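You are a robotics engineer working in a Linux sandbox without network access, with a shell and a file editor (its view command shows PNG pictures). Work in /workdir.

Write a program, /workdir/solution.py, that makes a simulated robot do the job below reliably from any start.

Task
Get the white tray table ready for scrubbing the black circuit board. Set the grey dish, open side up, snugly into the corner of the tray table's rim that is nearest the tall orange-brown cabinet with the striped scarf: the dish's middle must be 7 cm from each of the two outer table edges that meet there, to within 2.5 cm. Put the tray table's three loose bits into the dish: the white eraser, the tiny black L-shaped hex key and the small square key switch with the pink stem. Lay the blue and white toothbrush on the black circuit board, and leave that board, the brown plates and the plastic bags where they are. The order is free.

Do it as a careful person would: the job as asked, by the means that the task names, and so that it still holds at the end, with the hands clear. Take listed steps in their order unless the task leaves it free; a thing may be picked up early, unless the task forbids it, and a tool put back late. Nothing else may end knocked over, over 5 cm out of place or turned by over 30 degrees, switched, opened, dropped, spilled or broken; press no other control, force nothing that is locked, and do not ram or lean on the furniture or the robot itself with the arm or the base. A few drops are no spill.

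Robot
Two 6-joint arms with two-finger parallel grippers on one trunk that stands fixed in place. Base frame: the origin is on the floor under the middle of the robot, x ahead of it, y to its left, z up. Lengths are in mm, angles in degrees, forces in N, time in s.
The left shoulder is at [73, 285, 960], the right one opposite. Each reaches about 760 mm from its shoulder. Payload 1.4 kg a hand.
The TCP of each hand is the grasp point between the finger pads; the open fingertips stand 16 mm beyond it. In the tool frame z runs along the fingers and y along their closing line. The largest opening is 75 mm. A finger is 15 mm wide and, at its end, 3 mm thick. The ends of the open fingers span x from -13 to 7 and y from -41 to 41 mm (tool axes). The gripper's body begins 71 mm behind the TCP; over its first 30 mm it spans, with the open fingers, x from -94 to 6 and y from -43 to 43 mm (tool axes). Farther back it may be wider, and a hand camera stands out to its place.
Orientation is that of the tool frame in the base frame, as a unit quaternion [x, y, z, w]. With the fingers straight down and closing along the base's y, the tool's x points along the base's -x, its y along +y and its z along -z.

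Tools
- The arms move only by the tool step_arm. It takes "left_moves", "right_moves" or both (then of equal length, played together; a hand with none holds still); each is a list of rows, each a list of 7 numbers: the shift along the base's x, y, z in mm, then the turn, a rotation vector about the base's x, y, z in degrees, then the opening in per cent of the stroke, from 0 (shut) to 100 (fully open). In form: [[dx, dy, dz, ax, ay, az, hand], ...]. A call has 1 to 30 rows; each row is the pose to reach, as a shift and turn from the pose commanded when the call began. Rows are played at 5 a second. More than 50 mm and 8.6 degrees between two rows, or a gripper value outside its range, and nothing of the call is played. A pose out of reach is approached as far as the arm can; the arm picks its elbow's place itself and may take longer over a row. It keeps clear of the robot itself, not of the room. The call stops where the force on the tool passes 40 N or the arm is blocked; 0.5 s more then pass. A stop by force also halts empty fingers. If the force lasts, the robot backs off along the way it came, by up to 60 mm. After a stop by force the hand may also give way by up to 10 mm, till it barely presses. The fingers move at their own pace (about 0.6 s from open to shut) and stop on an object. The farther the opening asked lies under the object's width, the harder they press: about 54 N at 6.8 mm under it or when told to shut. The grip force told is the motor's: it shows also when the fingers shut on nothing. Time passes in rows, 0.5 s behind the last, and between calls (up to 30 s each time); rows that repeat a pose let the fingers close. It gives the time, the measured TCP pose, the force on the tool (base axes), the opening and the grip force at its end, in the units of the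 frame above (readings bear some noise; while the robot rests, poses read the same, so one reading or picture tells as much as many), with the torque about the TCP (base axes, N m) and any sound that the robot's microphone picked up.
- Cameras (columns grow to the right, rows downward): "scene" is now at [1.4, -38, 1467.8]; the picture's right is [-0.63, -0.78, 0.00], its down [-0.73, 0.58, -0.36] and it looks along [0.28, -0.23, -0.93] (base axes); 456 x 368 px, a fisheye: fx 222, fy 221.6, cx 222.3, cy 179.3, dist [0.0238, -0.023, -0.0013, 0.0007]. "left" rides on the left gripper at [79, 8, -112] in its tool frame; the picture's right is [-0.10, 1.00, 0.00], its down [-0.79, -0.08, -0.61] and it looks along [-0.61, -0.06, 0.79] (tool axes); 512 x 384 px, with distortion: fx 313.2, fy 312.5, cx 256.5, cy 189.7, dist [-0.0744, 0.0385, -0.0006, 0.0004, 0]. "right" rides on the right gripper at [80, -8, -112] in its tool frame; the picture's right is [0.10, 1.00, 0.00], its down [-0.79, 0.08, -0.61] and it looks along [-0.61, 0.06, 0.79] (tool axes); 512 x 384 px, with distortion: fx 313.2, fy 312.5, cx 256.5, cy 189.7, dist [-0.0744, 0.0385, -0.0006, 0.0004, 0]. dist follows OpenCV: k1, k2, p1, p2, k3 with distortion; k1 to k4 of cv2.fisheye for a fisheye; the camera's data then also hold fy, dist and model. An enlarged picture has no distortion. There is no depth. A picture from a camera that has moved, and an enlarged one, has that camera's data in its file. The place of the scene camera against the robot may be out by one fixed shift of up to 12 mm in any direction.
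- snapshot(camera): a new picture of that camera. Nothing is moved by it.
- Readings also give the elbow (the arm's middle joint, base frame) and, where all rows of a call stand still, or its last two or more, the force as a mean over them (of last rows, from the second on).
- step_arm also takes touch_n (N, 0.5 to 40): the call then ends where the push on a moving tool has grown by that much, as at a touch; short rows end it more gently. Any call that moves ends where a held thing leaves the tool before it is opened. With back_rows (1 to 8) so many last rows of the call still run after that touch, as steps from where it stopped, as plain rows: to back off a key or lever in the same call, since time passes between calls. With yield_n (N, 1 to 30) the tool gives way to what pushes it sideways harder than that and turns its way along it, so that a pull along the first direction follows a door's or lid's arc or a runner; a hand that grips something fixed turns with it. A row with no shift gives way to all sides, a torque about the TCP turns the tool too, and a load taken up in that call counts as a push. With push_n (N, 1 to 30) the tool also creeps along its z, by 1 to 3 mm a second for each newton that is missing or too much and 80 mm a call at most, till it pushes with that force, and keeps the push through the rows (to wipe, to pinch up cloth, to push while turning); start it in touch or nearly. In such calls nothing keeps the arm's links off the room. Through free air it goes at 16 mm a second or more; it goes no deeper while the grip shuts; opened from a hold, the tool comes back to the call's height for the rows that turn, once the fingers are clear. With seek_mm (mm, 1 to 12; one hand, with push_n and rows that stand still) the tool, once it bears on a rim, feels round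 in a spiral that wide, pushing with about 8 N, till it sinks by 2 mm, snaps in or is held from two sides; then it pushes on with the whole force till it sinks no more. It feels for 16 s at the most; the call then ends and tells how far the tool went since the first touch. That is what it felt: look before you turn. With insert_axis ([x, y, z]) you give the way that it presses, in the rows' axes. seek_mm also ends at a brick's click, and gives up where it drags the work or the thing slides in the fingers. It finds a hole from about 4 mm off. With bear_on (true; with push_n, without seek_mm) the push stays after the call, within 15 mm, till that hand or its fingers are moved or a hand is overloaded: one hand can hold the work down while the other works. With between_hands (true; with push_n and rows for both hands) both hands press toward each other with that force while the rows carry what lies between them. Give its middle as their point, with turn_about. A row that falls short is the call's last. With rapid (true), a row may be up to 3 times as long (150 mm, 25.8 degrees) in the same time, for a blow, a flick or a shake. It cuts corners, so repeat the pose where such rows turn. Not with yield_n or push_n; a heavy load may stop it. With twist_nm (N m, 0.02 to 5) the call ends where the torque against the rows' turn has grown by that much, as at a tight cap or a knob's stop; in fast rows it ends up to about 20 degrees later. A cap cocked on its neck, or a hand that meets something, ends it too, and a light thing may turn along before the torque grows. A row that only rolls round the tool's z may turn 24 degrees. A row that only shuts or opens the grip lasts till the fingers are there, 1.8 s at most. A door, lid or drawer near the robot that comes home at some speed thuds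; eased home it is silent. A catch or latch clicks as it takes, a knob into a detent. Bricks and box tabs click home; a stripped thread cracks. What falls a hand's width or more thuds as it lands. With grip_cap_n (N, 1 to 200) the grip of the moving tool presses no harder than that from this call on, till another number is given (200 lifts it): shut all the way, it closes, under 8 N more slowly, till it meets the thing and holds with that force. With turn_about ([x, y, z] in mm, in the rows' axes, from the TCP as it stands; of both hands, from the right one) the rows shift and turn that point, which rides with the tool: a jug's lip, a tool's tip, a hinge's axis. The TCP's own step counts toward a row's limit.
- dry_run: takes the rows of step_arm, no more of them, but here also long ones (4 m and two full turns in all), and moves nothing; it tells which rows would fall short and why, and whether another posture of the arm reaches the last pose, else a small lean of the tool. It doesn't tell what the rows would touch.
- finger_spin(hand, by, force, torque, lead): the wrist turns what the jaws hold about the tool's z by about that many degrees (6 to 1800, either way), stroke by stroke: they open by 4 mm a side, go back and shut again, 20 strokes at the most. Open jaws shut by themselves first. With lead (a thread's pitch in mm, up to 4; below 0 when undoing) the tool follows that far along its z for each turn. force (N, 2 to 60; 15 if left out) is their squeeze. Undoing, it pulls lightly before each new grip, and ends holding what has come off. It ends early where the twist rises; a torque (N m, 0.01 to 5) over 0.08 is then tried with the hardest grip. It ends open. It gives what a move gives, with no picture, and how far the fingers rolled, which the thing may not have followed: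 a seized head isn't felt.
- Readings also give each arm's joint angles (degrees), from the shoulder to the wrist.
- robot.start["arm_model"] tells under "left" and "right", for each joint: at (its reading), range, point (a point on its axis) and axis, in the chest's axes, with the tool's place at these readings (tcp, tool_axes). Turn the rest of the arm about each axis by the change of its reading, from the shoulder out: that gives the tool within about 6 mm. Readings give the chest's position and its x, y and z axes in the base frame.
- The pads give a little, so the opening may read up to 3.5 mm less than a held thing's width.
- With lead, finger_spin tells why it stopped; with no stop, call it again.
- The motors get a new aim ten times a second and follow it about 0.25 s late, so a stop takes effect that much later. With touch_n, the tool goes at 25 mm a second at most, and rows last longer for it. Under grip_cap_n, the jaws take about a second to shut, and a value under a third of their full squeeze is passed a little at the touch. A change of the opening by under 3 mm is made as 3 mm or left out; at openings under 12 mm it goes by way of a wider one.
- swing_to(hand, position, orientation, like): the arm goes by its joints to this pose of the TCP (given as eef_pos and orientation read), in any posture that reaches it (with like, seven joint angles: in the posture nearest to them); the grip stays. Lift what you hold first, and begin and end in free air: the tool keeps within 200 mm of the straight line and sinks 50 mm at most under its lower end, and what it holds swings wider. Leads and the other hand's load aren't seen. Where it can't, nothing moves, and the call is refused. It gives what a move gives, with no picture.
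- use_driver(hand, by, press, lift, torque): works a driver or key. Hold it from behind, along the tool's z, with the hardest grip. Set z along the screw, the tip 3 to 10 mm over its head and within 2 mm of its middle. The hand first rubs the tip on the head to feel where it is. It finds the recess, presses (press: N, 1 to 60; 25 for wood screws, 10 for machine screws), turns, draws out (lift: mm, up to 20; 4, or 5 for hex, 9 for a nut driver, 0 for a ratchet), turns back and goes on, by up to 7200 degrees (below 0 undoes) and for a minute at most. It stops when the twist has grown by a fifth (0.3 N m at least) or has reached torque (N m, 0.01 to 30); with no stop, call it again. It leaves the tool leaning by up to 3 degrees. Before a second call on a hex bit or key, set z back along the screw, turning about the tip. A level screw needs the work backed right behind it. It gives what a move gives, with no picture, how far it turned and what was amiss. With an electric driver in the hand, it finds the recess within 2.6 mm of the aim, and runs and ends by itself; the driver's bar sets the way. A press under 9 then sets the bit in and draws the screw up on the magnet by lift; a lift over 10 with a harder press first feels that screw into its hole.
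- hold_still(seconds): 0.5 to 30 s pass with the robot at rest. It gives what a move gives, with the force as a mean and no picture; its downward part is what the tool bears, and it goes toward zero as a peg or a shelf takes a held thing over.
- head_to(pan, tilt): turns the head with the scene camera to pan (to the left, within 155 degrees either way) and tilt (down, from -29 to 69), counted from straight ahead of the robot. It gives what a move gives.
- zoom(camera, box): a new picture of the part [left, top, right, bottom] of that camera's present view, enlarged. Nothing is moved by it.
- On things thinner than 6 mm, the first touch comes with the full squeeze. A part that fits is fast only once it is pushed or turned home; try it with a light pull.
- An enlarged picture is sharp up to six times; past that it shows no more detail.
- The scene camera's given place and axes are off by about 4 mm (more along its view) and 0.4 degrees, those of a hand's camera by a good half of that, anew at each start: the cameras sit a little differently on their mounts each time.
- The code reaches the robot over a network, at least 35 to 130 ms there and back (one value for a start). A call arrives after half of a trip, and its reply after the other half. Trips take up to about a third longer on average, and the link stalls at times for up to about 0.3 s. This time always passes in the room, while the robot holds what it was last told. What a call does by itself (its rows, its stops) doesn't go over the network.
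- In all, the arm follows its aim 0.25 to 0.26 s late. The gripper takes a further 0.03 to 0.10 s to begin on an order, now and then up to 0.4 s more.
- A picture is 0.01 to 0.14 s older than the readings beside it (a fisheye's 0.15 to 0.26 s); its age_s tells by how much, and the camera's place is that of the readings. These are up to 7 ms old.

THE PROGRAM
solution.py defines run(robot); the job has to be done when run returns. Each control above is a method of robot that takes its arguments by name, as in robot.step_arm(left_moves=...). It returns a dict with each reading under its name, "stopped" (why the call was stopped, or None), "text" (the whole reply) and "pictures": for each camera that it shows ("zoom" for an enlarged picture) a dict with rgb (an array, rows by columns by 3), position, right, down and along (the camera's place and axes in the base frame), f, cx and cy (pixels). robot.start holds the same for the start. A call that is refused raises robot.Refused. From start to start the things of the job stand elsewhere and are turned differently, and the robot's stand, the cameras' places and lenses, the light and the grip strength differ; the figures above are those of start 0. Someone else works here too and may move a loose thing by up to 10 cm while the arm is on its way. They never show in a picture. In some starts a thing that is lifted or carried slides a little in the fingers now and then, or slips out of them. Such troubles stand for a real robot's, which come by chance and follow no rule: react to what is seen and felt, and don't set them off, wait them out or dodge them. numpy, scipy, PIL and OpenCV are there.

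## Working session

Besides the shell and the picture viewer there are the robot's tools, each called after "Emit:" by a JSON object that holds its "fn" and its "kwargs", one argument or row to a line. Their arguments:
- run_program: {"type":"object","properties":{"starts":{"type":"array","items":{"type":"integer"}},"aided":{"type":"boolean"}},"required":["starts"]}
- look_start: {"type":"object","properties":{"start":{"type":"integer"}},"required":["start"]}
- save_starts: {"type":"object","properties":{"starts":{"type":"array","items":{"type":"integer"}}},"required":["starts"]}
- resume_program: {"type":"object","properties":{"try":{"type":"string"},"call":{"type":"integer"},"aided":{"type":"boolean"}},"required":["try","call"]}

Start 0 reads:
time_s: 0.0
left_eef_pos: [273.3, 10.3, 920.6]
left_orientation: [0.003, 1.0, 0.0, 0.004]
left_ft_force: [0.3, 0.6, -0.3]
left_moment: [-0.01, 0.01, -0.03]
left_opening: 75.0
left_grip_force: 0.0
left_joint angles: [48.5, 26.2, 0.0, 85.7, 67.8, 90.3, 48.3]
left_elbow: [151.0, 197.9, 1197.0]
right_eef_pos: [301.1, -255.1, 957.4]
right_orientation: [0.001, 1.0, 0.004, 0.003]
right_ft_force: [-0.3, -0.6, -0.7]
right_moment: [0.03, -0.02, 0.0]
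right_opening: 75.0
right_grip_force: 0.1
right_joint angles: [8.7, 3.6, 0.0, 106.0, 70.1, 89.7, 8.8]
right_elbow: [96.1, -293.9, 1223.1]
chest position: [-0.1, 0.0, 960.0]
chest axes: [[1.0, -0.0004, 0.0], [0.0004, 1.0, 0.0], [0.0, 0.0, 1.0]]
head pan, tilt: [-38.7, 68.8]
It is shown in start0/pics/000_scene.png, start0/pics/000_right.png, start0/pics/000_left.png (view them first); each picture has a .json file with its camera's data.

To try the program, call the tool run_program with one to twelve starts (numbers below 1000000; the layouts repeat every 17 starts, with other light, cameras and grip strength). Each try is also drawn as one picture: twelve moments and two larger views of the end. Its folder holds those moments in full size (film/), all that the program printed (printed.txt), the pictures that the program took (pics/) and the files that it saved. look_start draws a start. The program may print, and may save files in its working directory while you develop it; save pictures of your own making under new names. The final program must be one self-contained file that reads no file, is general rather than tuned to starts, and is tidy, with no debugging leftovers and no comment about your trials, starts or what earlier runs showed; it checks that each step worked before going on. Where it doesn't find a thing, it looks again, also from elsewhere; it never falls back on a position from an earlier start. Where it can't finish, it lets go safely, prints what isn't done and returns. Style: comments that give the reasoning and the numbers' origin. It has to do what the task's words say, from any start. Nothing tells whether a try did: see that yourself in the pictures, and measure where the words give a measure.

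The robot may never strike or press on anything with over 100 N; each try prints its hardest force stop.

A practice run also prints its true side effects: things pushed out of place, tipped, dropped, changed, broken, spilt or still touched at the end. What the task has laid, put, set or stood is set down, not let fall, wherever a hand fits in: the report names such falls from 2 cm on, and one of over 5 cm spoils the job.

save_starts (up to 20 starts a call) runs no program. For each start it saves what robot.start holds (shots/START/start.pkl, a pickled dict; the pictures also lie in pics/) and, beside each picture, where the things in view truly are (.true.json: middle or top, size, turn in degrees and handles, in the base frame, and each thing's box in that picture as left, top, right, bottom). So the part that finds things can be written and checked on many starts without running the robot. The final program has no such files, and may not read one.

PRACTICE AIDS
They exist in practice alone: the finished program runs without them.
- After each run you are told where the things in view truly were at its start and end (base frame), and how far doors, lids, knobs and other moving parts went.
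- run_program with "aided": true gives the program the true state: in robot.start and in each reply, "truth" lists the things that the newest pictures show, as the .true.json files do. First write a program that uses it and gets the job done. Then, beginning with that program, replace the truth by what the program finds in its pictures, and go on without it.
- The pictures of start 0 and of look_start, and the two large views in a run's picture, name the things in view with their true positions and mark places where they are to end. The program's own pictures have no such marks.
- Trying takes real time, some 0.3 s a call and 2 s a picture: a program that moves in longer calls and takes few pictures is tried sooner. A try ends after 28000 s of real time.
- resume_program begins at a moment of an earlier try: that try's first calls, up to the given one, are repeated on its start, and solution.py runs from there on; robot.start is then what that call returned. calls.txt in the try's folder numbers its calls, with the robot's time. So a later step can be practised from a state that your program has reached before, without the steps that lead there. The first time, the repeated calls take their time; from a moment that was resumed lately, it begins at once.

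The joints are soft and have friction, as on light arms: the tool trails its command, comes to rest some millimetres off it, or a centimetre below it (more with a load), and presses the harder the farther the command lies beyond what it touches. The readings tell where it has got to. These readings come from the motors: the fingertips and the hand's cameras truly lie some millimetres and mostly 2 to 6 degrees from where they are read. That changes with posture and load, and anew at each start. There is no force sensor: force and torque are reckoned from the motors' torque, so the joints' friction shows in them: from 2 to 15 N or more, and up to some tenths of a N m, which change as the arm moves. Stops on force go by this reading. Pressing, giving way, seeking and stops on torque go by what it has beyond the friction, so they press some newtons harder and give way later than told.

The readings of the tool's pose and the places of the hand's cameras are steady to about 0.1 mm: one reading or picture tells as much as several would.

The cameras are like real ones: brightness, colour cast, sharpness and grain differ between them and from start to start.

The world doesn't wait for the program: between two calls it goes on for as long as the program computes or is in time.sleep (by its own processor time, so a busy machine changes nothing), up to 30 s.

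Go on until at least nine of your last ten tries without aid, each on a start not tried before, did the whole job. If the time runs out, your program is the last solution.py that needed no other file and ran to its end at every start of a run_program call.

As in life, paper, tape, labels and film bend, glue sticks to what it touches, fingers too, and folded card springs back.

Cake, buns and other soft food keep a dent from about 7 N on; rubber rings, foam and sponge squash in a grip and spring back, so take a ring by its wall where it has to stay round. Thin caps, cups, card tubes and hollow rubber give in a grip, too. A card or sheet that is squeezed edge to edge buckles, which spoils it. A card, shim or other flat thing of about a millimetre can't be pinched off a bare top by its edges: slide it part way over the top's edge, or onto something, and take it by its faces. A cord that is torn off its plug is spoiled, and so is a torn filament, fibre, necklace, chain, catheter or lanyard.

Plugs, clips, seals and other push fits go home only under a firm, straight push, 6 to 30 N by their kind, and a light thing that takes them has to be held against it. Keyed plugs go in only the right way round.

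```bash
cd /workdir; ls -laR . | head -50; nproc; free -g; python3 -c "import sys, numpy, scipy, cv2, PIL; print(sys.version, numpy.__version__, scipy.__version__, cv2.__version__, PIL.__version__)"; pip list 2>/dev/null
```

```text
.:
total 16
drwxr-xr-x  4 agent agent 4096 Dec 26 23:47 .
drwxr-xr-x 22 root  root  4096 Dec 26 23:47 ..
drwxr-xr-x  2 agent agent 4096 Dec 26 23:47 pics
drwxr-xr-x  3 agent agent 4096 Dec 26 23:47 start0

./pics:
total 8
drwxr-xr-x 2 agent agent 4096 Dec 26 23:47 .
drwxr-xr-x 4 agent agent 4096 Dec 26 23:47 ..

./start0:
total 12
drwxr-xr-x 3 agent agent 4096 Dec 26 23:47 .
drwxr-xr-x 4 agent agent 4096 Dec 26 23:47 ..
drwxr-xr-x 2 agent agent 4096 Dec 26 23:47 pics

./start0/pics:
total 764
drwxr-xr-x 2 agent agent   4096 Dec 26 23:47 .
drwxr-xr-x 3 agent agent   4096 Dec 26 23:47 ..
-rw-r--r-- 1 agent agent    273 Jan  1  1970 000_left.json
-rw-r--r-- 1 agent agent 275807 Jan  1  1970 000_left.png
-rw-r--r-- 1 agent agent    274 Jan  1  1970 000_right.json
-rw-r--r-- 1 agent agent 239127 Jan  1  1970 000_right.png
-rw-r--r-- 1 agent agent    270 Jan  1  1970 000_scene.json
-rw-r--r-- 1 agent agent 239196 Jan  1  1970 000_scene.png
2
               total        used        free      shared  buff/cache   available
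Mem:               3           0           3           0           0           3
Swap:              0           0           0
3.13.15 (main, Aug  5 2026, 12:25:43) [GCC 15.3.0] 2.3.5 1.16.1 4.12.0 12.3.0
```

View /workdir/start0/pics/000_scene.png

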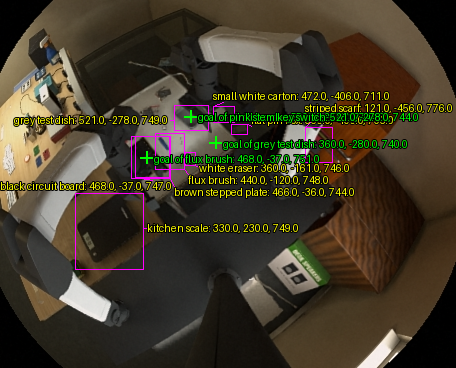

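View /workdir/start0/pics/000_right.png

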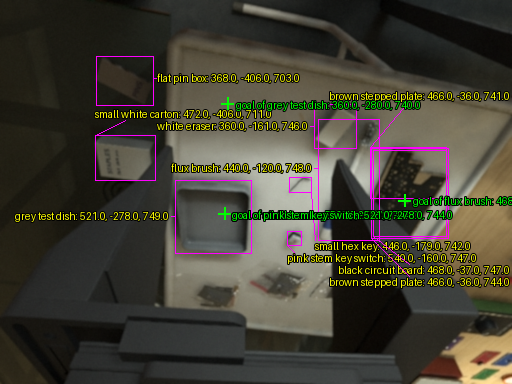

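View /workdir/start0/pics/000_left.png

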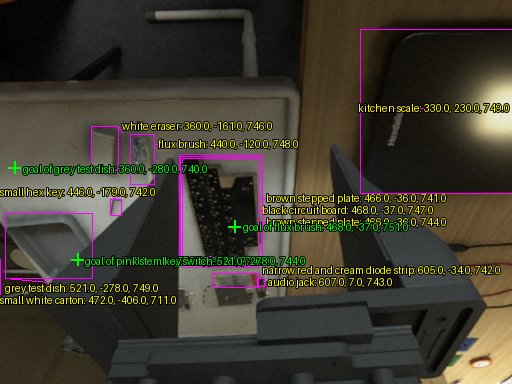

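Emit:
{"fn": "save_starts", "kwargs": {
  "starts": [0,1,2,3,4,5,6,7,8,9,10,11,12,13,14,15,16]
}}

```text
shots/0: start.pkl, pics/000_scene.true.json, pics/000_right.true.json, pics/000_left.true.json
shots/1: start.pkl, pics/000_scene.true.json, pics/000_right.true.json, pics/000_left.true.json
shots/2: start.pkl, pics/000_scene.true.json, pics/000_right.true.json, pics/000_left.true.json
shots/3: start.pkl, pics/000_scene.true.json, pics/000_right.true.json, pics/000_left.true.json
shots/4: start.pkl, pics/000_scene.true.json, pics/000_right.true.json, pics/000_left.true.json
shots/5: start.pkl, pics/000_scene.true.json, pics/000_right.true.json, pics/000_left.true.json
shots/6: start.pkl, pics/000_scene.true.json, pics/000_right.true.json, pics/000_left.true.json
shots/7: start.pkl, pics/000_scene.true.json, pics/000_right.true.json, pics/000_left.true.json
shots/8: start.pkl, pics/000_scene.true.json, pics/000_right.true.json, pics/000_left.true.json
shots/9: start.pkl, pics/000_scene.true.json, pics/000_right.true.json, pics/000_left.true.json
shots/10: start.pkl, pics/000_scene.true.json, pics/000_right.true.json, pics/000_left.true.json
shots/11: start.pkl, pics/000_scene.true.json, pics/000_right.true.json, pics/000_left.true.json
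shots/12: start.pkl, pics/000_scene.true.json, pics/000_right.true.json, pics/000_left.true.json
shots/13: start.pkl, pics/000_scene.true.json, pics/000_right.true.json, pics/000_left.true.json
shots/14: start.pkl, pics/000_scene.true.json, pics/000_right.true.json, pics/000_left.true.json
shots/15: start.pkl, pics/000_scene.true.json, pics/000_right.true.json, pics/000_left.true.json
shots/16: start.pkl, pics/000_scene.true.json, pics/000_right.true.json, pics/000_left.true.json
```

```bash
cd /workdir; for f in start0/pics/*.json; do echo $f; cat $f; echo; done; ls -R shots | head -40
```

```text
start0/pics/000_left.json
{"position": [193.7, 18.5, 1032.2], "right": [0.1013, 0.9949, 0.0006], "down": [0.782, -0.0801, 0.618], "along": [0.6148, -0.0622, -0.7862], "f": 313.2, "cx": 256.5, "cy": 189.7, "fy": 312.5, "dist": [-0.0744, 0.0385, -0.0006, 0.0004, 0], "model": "radial", "age_s": 0.044}
start0/pics/000_right.json
{"position": [221.1, -264.2, 1068.8], "right": [-0.0965, 0.9953, 0.0057], "down": [0.7842, 0.0725, 0.6163], "along": [0.613, 0.064, -0.7875], "f": 313.2, "cx": 256.5, "cy": 189.7, "fy": 312.5, "dist": [-0.0744, 0.0385, -0.0006, 0.0004, 0], "model": "radial", "age_s": 0.048}
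start0/pics/000_scene.json
{"position": [1.4, -38.0, 1467.8], "right": [-0.6251, -0.7805, 0.0], "down": [-0.7275, 0.5827, -0.3624], "along": [0.2828, -0.2265, -0.932], "f": 222.0, "cx": 222.3, "cy": 179.3, "fy": 221.6, "dist": [0.0238, -0.023, -0.0013, 0.0007], "model": "fisheye", "age_s": 0.217}
shots:
0
1
10
11
12
13
14
15
16
2
3
4
5
6
7
8
9

shots/0:
pics
start.pkl

shots/0/pics:
000_left.json
000_left.png
000_left.true.json
000_right.json
000_right.png
000_right.true.json
000_scene.json
000_scene.png
000_scene.true.json

shots/1:
pics
start.pkl

shots/1/pics:
000_left.json
```

```bash
cd /workdir; for f in shots/0/pics/*.true.json; do echo $f; cat $f; echo; done; python3 -c "
import pickle
d=pickle.load(open('shots/0/start.pkl','rb'))
for k,v in d.items():
    if k=='pictures':
        for c,p in v.items():
            print(c,{kk:(vv if kk!='rgb' else vv.shape) for kk,vv in p.items()})
    else: print(k,repr(v))
"
```

```text
shots/0/pics/000_left.true.json
{"time_s": 0.0, "things": [{"name": "grey test dish", "centre": [521.0, -278.0, 749.0], "size": [115.0, 95.0, 18.0], "yaw": 7.0, "tilt": 0, "foot_top_z": [740.0, 758.0], "box": [5, 213, 92, 278]}, {"name": "white tray table", "top": [550.0, -150.0, 740.0], "size": [476.0, 360.0], "yaw": 180.0}, {"name": "white eraser", "centre": [360.0, -161.0, 746.0], "size": [24.0, 45.0, 12.0], "yaw": 71.0, "tilt": 0, "foot_top_z": [740.0, 752.0], "box": [91, 126, 118, 170]}, {"name": "test dish", "top": [521.0, -278.0, 744.0], "size": [109.0, 89.0], "yaw": 7.0}, {"name": "small hex key", "centre": [446.0, -179.0, 742.0], "size": [18.0, 35.0, 6.0], "yaw": 40.0, "tilt": 0, "foot_top_z": [739.0, 745.0], "box": [110, 199, 121, 215]}, {"name": "pink stem key switch", "centre": [540.0, -160.0, 747.0], "size": [16.0, 16.0, 15.0], "yaw":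 -22.0, "tilt": 0, "foot_top_z": [740.0, 755.0]}, {"name": "flux brush", "centre": [440.0, -120.0, 748.0], "size": [190.0, 15.0, 17.0], "yaw": 180.0, "tilt": 0, "foot_top_z": [740.0, 757.0], "handles": [[478.0, -120.0, 744.0]], "box": [130, 134, 154, 184]}, {"name": "black circuit board", "centre": [468.0, -37.0, 747.0], "size": [188.0, 82.0, 2.0], "yaw": 180.0, "tilt": 0, "foot_top_z": [746.0, 748.0], "box": [182, 158, 258, 267]}, {"name": "brown stepped plate", "centre": [466.0, -36.0, 744.0], "size": [189.0, 90.0, 3.0], "yaw": 180.0, "tilt": 0, "foot_top_z": [743.0, 746.0], "box": [179, 156, 262, 265]}, {"name": "brown stepped plate", "centre": [466.0, -36.0, 741.0], "size": [189.0, 90.0, 3.0], "yaw": 180.0, "tilt": 0, "foot_top_z": [740.0, 743.0], "box": [180, 154, 262, 256]}, {"name": "kitchen scale", "centre": [330.0, 230.0, 749.0], "size": [170.0, 220.0, 18.0], "yaw": 180.0, "tilt": 0, "foot_top_z": [740.0, 758.0], "box": [360, 29, 520, 193]}, {"name": "flat pin box", "centre": [368.0, -406.0, 703.0], "size": [28.0, 60.0, 6.0], "yaw": 160.0, "tilt": 0, "foot_top_z": [700.0, 706.0]}, {"name": "striped scarf", "centre": [121.0, -456.0, 776.0], "corners": [[65.0, -463.0, 558.0], [176.0, -463.0, 978.0], [176.0, -448.0, 978.0], [66.0, -449.0, 977.0]], "top_z": 987.0}, {"name": "small white carton", "centre": [472.0, -406.0, 711.0], "size": [52.0, 70.0, 22.0], "yaw": -178.0, "tilt": 0, "foot_top_z": [700.0, 722.0], "box": [-6, 215, -1, 222]}, {"name": "audio jack", "centre": [607.0, 7.0, 743.0], "size": [14.0, 8.0, 5.0], "yaw": 173.0, "tilt": 0, "foot_top_z": [740.0, 745.0], "box": [257, 278, 264, 286]}, {"name": "narrow red and cream diode strip", "centre": [605.0, -34.0, 742.0], "size": [66.0, 30.0, 3.0], "yaw": 93.0, "tilt": 0, "foot_top_z": [740.0, 743.0], "box": [212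, 273, 258, 287]}]}
shots/0/pics/000_right.true.json
{"time_s": 0.0, "things": [{"name": "grey test dish", "centre": [521.0, -278.0, 749.0], "size": [115.0, 95.0, 18.0], "yaw": 7.0, "tilt": 0, "foot_top_z": [740.0, 758.0], "box": [175, 180, 251, 253]}, {"name": "white tray table", "top": [550.0, -150.0, 740.0], "size": [476.0, 360.0], "yaw": 180.0}, {"name": "white eraser", "centre": [360.0, -161.0, 746.0], "size": [24.0, 45.0, 12.0], "yaw": 71.0, "tilt": 0, "foot_top_z": [740.0, 752.0], "box": [314, 104, 356, 148]}, {"name": "test dish", "top": [521.0, -278.0, 744.0], "size": [109.0, 89.0], "yaw": 7.0}, {"name": "small hex key", "centre": [446.0, -179.0, 742.0], "size": [18.0, 35.0, 6.0], "yaw": 40.0, "tilt": 0, "foot_top_z": [739.0, 745.0], "box": [289, 177, 311, 192]}, {"name": "pink stem key switch", "centre": [540.0, -160.0, 747.0], "size": [16.0, 16.0, 15.0], "yaw": -22.0, "tilt": 0, "foot_top_z": [740.0, 755.0], "box": [287, 231, 301, 245]}, {"name": "flux brush", "centre": [440.0, -120.0, 748.0], "size": [190.0, 15.0, 17.0], "yaw": 180.0, "tilt": 0, "foot_top_z": [740.0, 757.0], "handles": [[478.0, -120.0, 744.0]], "box": [318, 119, 379, 240]}, {"name": "black circuit board", "centre": [468.0, -37.0, 747.0], "size": [188.0, 82.0, 2.0], "yaw": 180.0, "tilt": 0, "foot_top_z": [746.0, 748.0], "box": [373, 150, 446, 236]}, {"name": "brown stepped plate", "centre": [466.0, -36.0, 744.0], "size": [189.0, 90.0, 3.0], "yaw": 180.0, "tilt": 0, "foot_top_z": [743.0, 746.0], "box": [371, 148, 448, 238]}, {"name": "brown stepped plate", "centre": [466.0, -36.0, 741.0], "size": [189.0, 90.0, 3.0], "yaw": 180.0, "tilt": 0, "foot_top_z": [740.0, 743.0], "box": [370, 147, 446, 198]}, {"name": "kitchen scale", "centre": [330.0, 230.0, 749.0], "size": [170.0, 220.0, 18.0], "yaw":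 180.0, "tilt": 0, "foot_top_z": [740.0, 758.0]}, {"name": "flat pin box", "centre": [368.0, -406.0, 703.0], "size": [28.0, 60.0, 6.0], "yaw": 160.0, "tilt": 0, "foot_top_z": [700.0, 706.0], "box": [96, 56, 153, 105]}, {"name": "striped scarf", "centre": [121.0, -456.0, 776.0], "corners": [[65.0, -463.0, 558.0], [176.0, -463.0, 978.0], [176.0, -448.0, 978.0], [66.0, -449.0, 977.0]], "top_z": 987.0}, {"name": "small white carton", "centre": [472.0, -406.0, 711.0], "size": [52.0, 70.0, 22.0], "yaw": -178.0, "tilt": 0, "foot_top_z": [700.0, 722.0], "box": [95, 135, 155, 180]}, {"name": "audio jack", "centre": [607.0, 7.0, 743.0], "size": [14.0, 8.0, 5.0], "yaw": 173.0, "tilt": 0, "foot_top_z": [740.0, 745.0]}, {"name": "narrow red and cream diode strip", "centre": [605.0, -34.0, 742.0], "size": [66.0, 30.0, 3.0], "yaw": 93.0, "tilt": 0, "foot_top_z": [740.0, 743.0]}]}
shots/0/pics/000_scene.true.json
{"time_s": 0.0, "things": [{"name": "grey test dish", "centre": [521.0, -278.0, 749.0], "size": [115.0, 95.0, 18.0], "yaw": 7.0, "tilt": 0, "foot_top_z": [740.0, 758.0], "box": [174, 105, 208, 130]}, {"name": "white tray table", "top": [550.0, -150.0, 740.0], "size": [476.0, 360.0], "yaw": 180.0}, {"name": "white eraser", "centre": [360.0, -161.0, 746.0], "size": [24.0, 45.0, 12.0], "yaw": 71.0, "tilt": 0, "foot_top_z": [740.0, 752.0], "box": [185, 152, 195, 165]}, {"name": "test dish", "top": [521.0, -278.0, 744.0], "size": [109.0, 89.0], "yaw": 7.0}, {"name": "small hex key", "centre": [446.0, -179.0, 742.0], "size": [18.0, 35.0, 6.0], "yaw": 40.0, "tilt": 0, "foot_top_z": [739.0, 745.0]}, {"name": "pink stem key switch", "centre": [540.0, -160.0, 747.0], "size": [16.0, 16.0, 15.0], "yaw": -22.0, "tilt": 0, "foot_top_z": [740.0, 755.0]}, {"name": "flux brush", "centre": [440.0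, -120.0, 748.0], "size": [190.0, 15.0, 17.0], "yaw": 180.0, "tilt": 0, "foot_top_z": [740.0, 757.0], "handles": [[478.0, -120.0, 744.0]], "box": [155, 133, 184, 169]}, {"name": "black circuit board", "centre": [468.0, -37.0, 747.0], "size": [188.0, 82.0, 2.0], "yaw": 180.0, "tilt": 0, "foot_top_z": [746.0, 748.0], "box": [135, 136, 169, 177]}, {"name": "brown stepped plate", "centre": [466.0, -36.0, 744.0], "size": [189.0, 90.0, 3.0], "yaw": 180.0, "tilt": 0, "foot_top_z": [743.0, 746.0], "box": [131, 136, 170, 178]}, {"name": "brown stepped plate", "centre": [466.0, -36.0, 741.0], "size": [189.0, 90.0, 3.0], "yaw": 180.0, "tilt": 0, "foot_top_z": [740.0, 743.0]}, {"name": "kitchen scale", "centre": [330.0, 230.0, 749.0], "size": [170.0, 220.0, 18.0], "yaw": 180.0, "tilt": 0, "foot_top_z": [740.0, 758.0], "box": [75, 193, 143, 269]}, {"name": "flat pin box", "centre": [368.0, -406.0, 703.0], "size": [28.0, 60.0, 6.0], "yaw": 160.0, "tilt": 0, "foot_top_z": [700.0, 706.0], "box": [231, 124, 247, 134]}, {"name": "striped scarf", "centre": [121.0, -456.0, 776.0], "corners": [[65.0, -463.0, 558.0], [176.0, -463.0, 978.0], [176.0, -448.0, 978.0], [66.0, -449.0, 977.0]], "top_z": 987.0, "box": [305, 127, 332, 162]}, {"name": "small white carton", "centre": [472.0, -406.0, 711.0], "size": [52.0, 70.0, 22.0], "yaw": -178.0, "tilt": 0, "foot_top_z": [700.0, 722.0], "box": [213, 106, 234, 122]}, {"name": "audio jack", "centre": [607.0, 7.0, 743.0], "size": [14.0, 8.0, 5.0], "yaw": 173.0, "tilt": 0, "foot_top_z": [740.0, 745.0]}, {"name": "narrow red and cream diode strip", "centre": [605.0, -34.0, 742.0], "size": [66.0, 30.0, 3.0], "yaw": 93.0, "tilt": 0, "foot_top_z": [740.0, 743.0]}]}
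stopped None
text 'time_s: 0.0\nleft_eef_pos: [273.3, 10.3, 920.6]\nleft_orientation: [0.003, 1.0, 0.0, 0.004]\nleft_ft_force: [0.3, 0.6, -0.3]\nleft_moment: [-0.01, 0.01, -0.03]\nleft_opening: 75.0\nleft_grip_force: 0.0\nleft_joint angles: [48.5, 26.2, 0.0, 85.7, 67.8, 90.3, 48.3]\nleft_elbow: [151.0, 197.9, 1197.0]\nright_eef_pos: [301.1, -255.1, 957.4]\nright_orientation: [0.001, 1.0, 0.004, 0.003]\nright_ft_force: [-0.3, -0.6, -0.7]\nright_moment: [0.03, -0.02, 0.0]\nright_opening: 75.0\nright_grip_force: 0.1\nright_joint angles: [8.7, 3.6, 0.0, 106.0, 70.1, 89.7, 8.8]\nright_elbow: [96.1, -293.9, 1223.1]\nchest position: [-0.1, 0.0, 960.0]\nchest axes: [[1.0, -0.0004, 0.0], [0.0004, 1.0, 0.0], [0.0, 0.0, 1.0]]\nhead pan, tilt: [-38.7, 68.8]'
time_s 0.0
left_eef_pos [273.3, 10.3, 920.6]
left_orientation [0.003, 1.0, 0.0, 0.004]
left_ft_force [0.3, 0.6, -0.3]
left_moment [-0.01, 0.01, -0.03]
left_opening 75.0
left_grip_force 0.0
left_joint angles [48.5, 26.2, 0.0, 85.7, 67.8, 90.3, 48.3]
left_elbow [151.0, 197.9, 1197.0]
right_eef_pos [301.1, -255.1, 957.4]
right_orientation [0.001, 1.0, 0.004, 0.003]
right_ft_force [-0.3, -0.6, -0.7]
right_moment [0.03, -0.02, 0.0]
right_opening 75.0
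right_grip_force 0.1
right_joint angles [8.7, 3.6, 0.0, 106.0, 70.1, 89.7, 8.8]
right_elbow [96.1, -293.9, 1223.1]
chest position [-0.1, 0.0, 960.0]
chest axes [[1.0, -0.0004, 0.0], [0.0004, 1.0, 0.0], [0.0, 0.0, 1.0]]
head pan, tilt [-38.7, 68.8]
scene {'position': array([ 1.4000e+00, -3.8000e+01,  1.4678e+03]), 'right': array([-0.6251, -0.7805,  0.    ]), 'down': array([-0.7275,  0.5827, -0.3624]), 'along': array([ 0.2828, -0.2265, -0.932 ]), 'f': 222.0, 'cx': 222.3, 'cy': 179.3, 'fy': 221.6, 'dist': array([ 0.0238, -0.023 , -0.0013,  0.0007]), 'model': 'fisheye', 'age_s': 0.217, 'rgb': (368, 456, 3)}
right {'position': array([ 221.1, -264.2, 1068.8]), 'right': array([-0.0965,  0.9953,  0.0057]), 'down': array([0.7842, 0.0725, 0.6163]), 'along': array([ 0.613 ,  0.064 , -0.7875]), 'f': 313.2, 'cx': 256.5, 'cy': 189.7, 'fy': 312.5, 'dist': array([-0.0744,  0.0385, -0.0006,  0.0004,  0.    ]), 'model': 'radial', 'age_s': 0.048, 'rgb': (384, 512, 3)}
left {'position': array([ 193.7,   18.5, 1032.2]), 'right': array([1.013e-01, 9.949e-01, 6.000e-04]), 'down': array([ 0.782 , -0.0801,  0.618 ]), 'along': array([ 0.6148, -0.0622, -0.7862]), 'f': 313.2, 'cx': 256.5, 'cy': 189.7, 'fy': 312.5, 'dist': array([-0.0744,  0.0385, -0.0006,  0.0004,  0.    ]), 'model': 'radial', 'age_s': 0.044, 'rgb': (384, 512, 3)}
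arm_model {'left': {'at': [48.52, 26.23, 0.0, 85.66, 67.85, 90.31, 48.27], 'range': [[-148.0, 173.0], [-88.0, 118.0], [0.0, 0.0], [2.0, 175.0], [-88.0, 88.0], [2.0, 178.0], [-118.0, 118.0]], 'point': [[60.0, 300.0, -40.9], [73.2, 285.0, 0.0], [73.2, 285.0, 0.0], [150.5, 197.6, 236.8], [315.9, 10.5, 201.2], [342.3, -19.3, 127.3], [316.4, 10.3, 91.9]], 'axis': [[0.0, 0.0, -1.0], [0.7492, 0.6623, 0.0], [0.0, 0.0, 0.0], [0.7492, 0.6623, 0.0], [0.7492, 0.6623, 0.0], [0.6623, -0.7492, 0.0046], [-0.0071, -0.0002, 1.0]], 'slides': [False, False, False, False, False, False, False], 'tcp': [273.3, 10.5, -39.5], 'tool_axes': [[-1.0, 0.0044, -0.0071], [0.0044, 1.0, 0.0002], [0.0071, 0.0002, -1.0]]}, 'right': {'at': [8.74, 3.59, 0.0, 106.02, 70.08, 89.66, 8.83], 'range': [[-148.0, 173.0], [-88.0, 118.0], [0.0, 0.0], [2.0, 175.0], [-88.0, 88.0], [2.0, 178.0], [-118.0, 118.0]], 'point': [[60.0, -300.0, -40.9], [79.8, -296.9, 0.0], [79.8, -296.9, 0.0], [96.1, -294.4, 263.5], [344.1, -256.3, 237.8], [383.6, -250.3, 164.0], [344.7, -256.0, 128.5]], 'axis': [[0.0, 0.0, 1.0], [-0.1519, 0.9884, 0.0], [0.0, 0.0, 0.0], [-0.1519, 0.9884, 0.0], [-0.1519, 0.9884, 0.0], [-0.9884, -0.1519, -0.0054], [0.0045, 0.0067, -1.0]], 'slides': [False, False, False, False, False, False, False], 'tcp': [301.3, -255.1, -2.7], 'tool_axes': [[-1.0, 0.0016, -0.0045], [0.0015, 1.0, 0.0067], [0.0045, 0.0067, -1.0]]}}
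```

```bash
cd /workdir; mkdir -p tmp; python3 -c "
from PIL import Image
for c in ['scene','right','left']:
    im=Image.open(f'shots/0/pics/000_{c}.png'); im.resize((im.width*2,im.height*2),Image.LANCZOS).save(f'tmp/s0_{c}.png')
"
```

```text
(no output)
```

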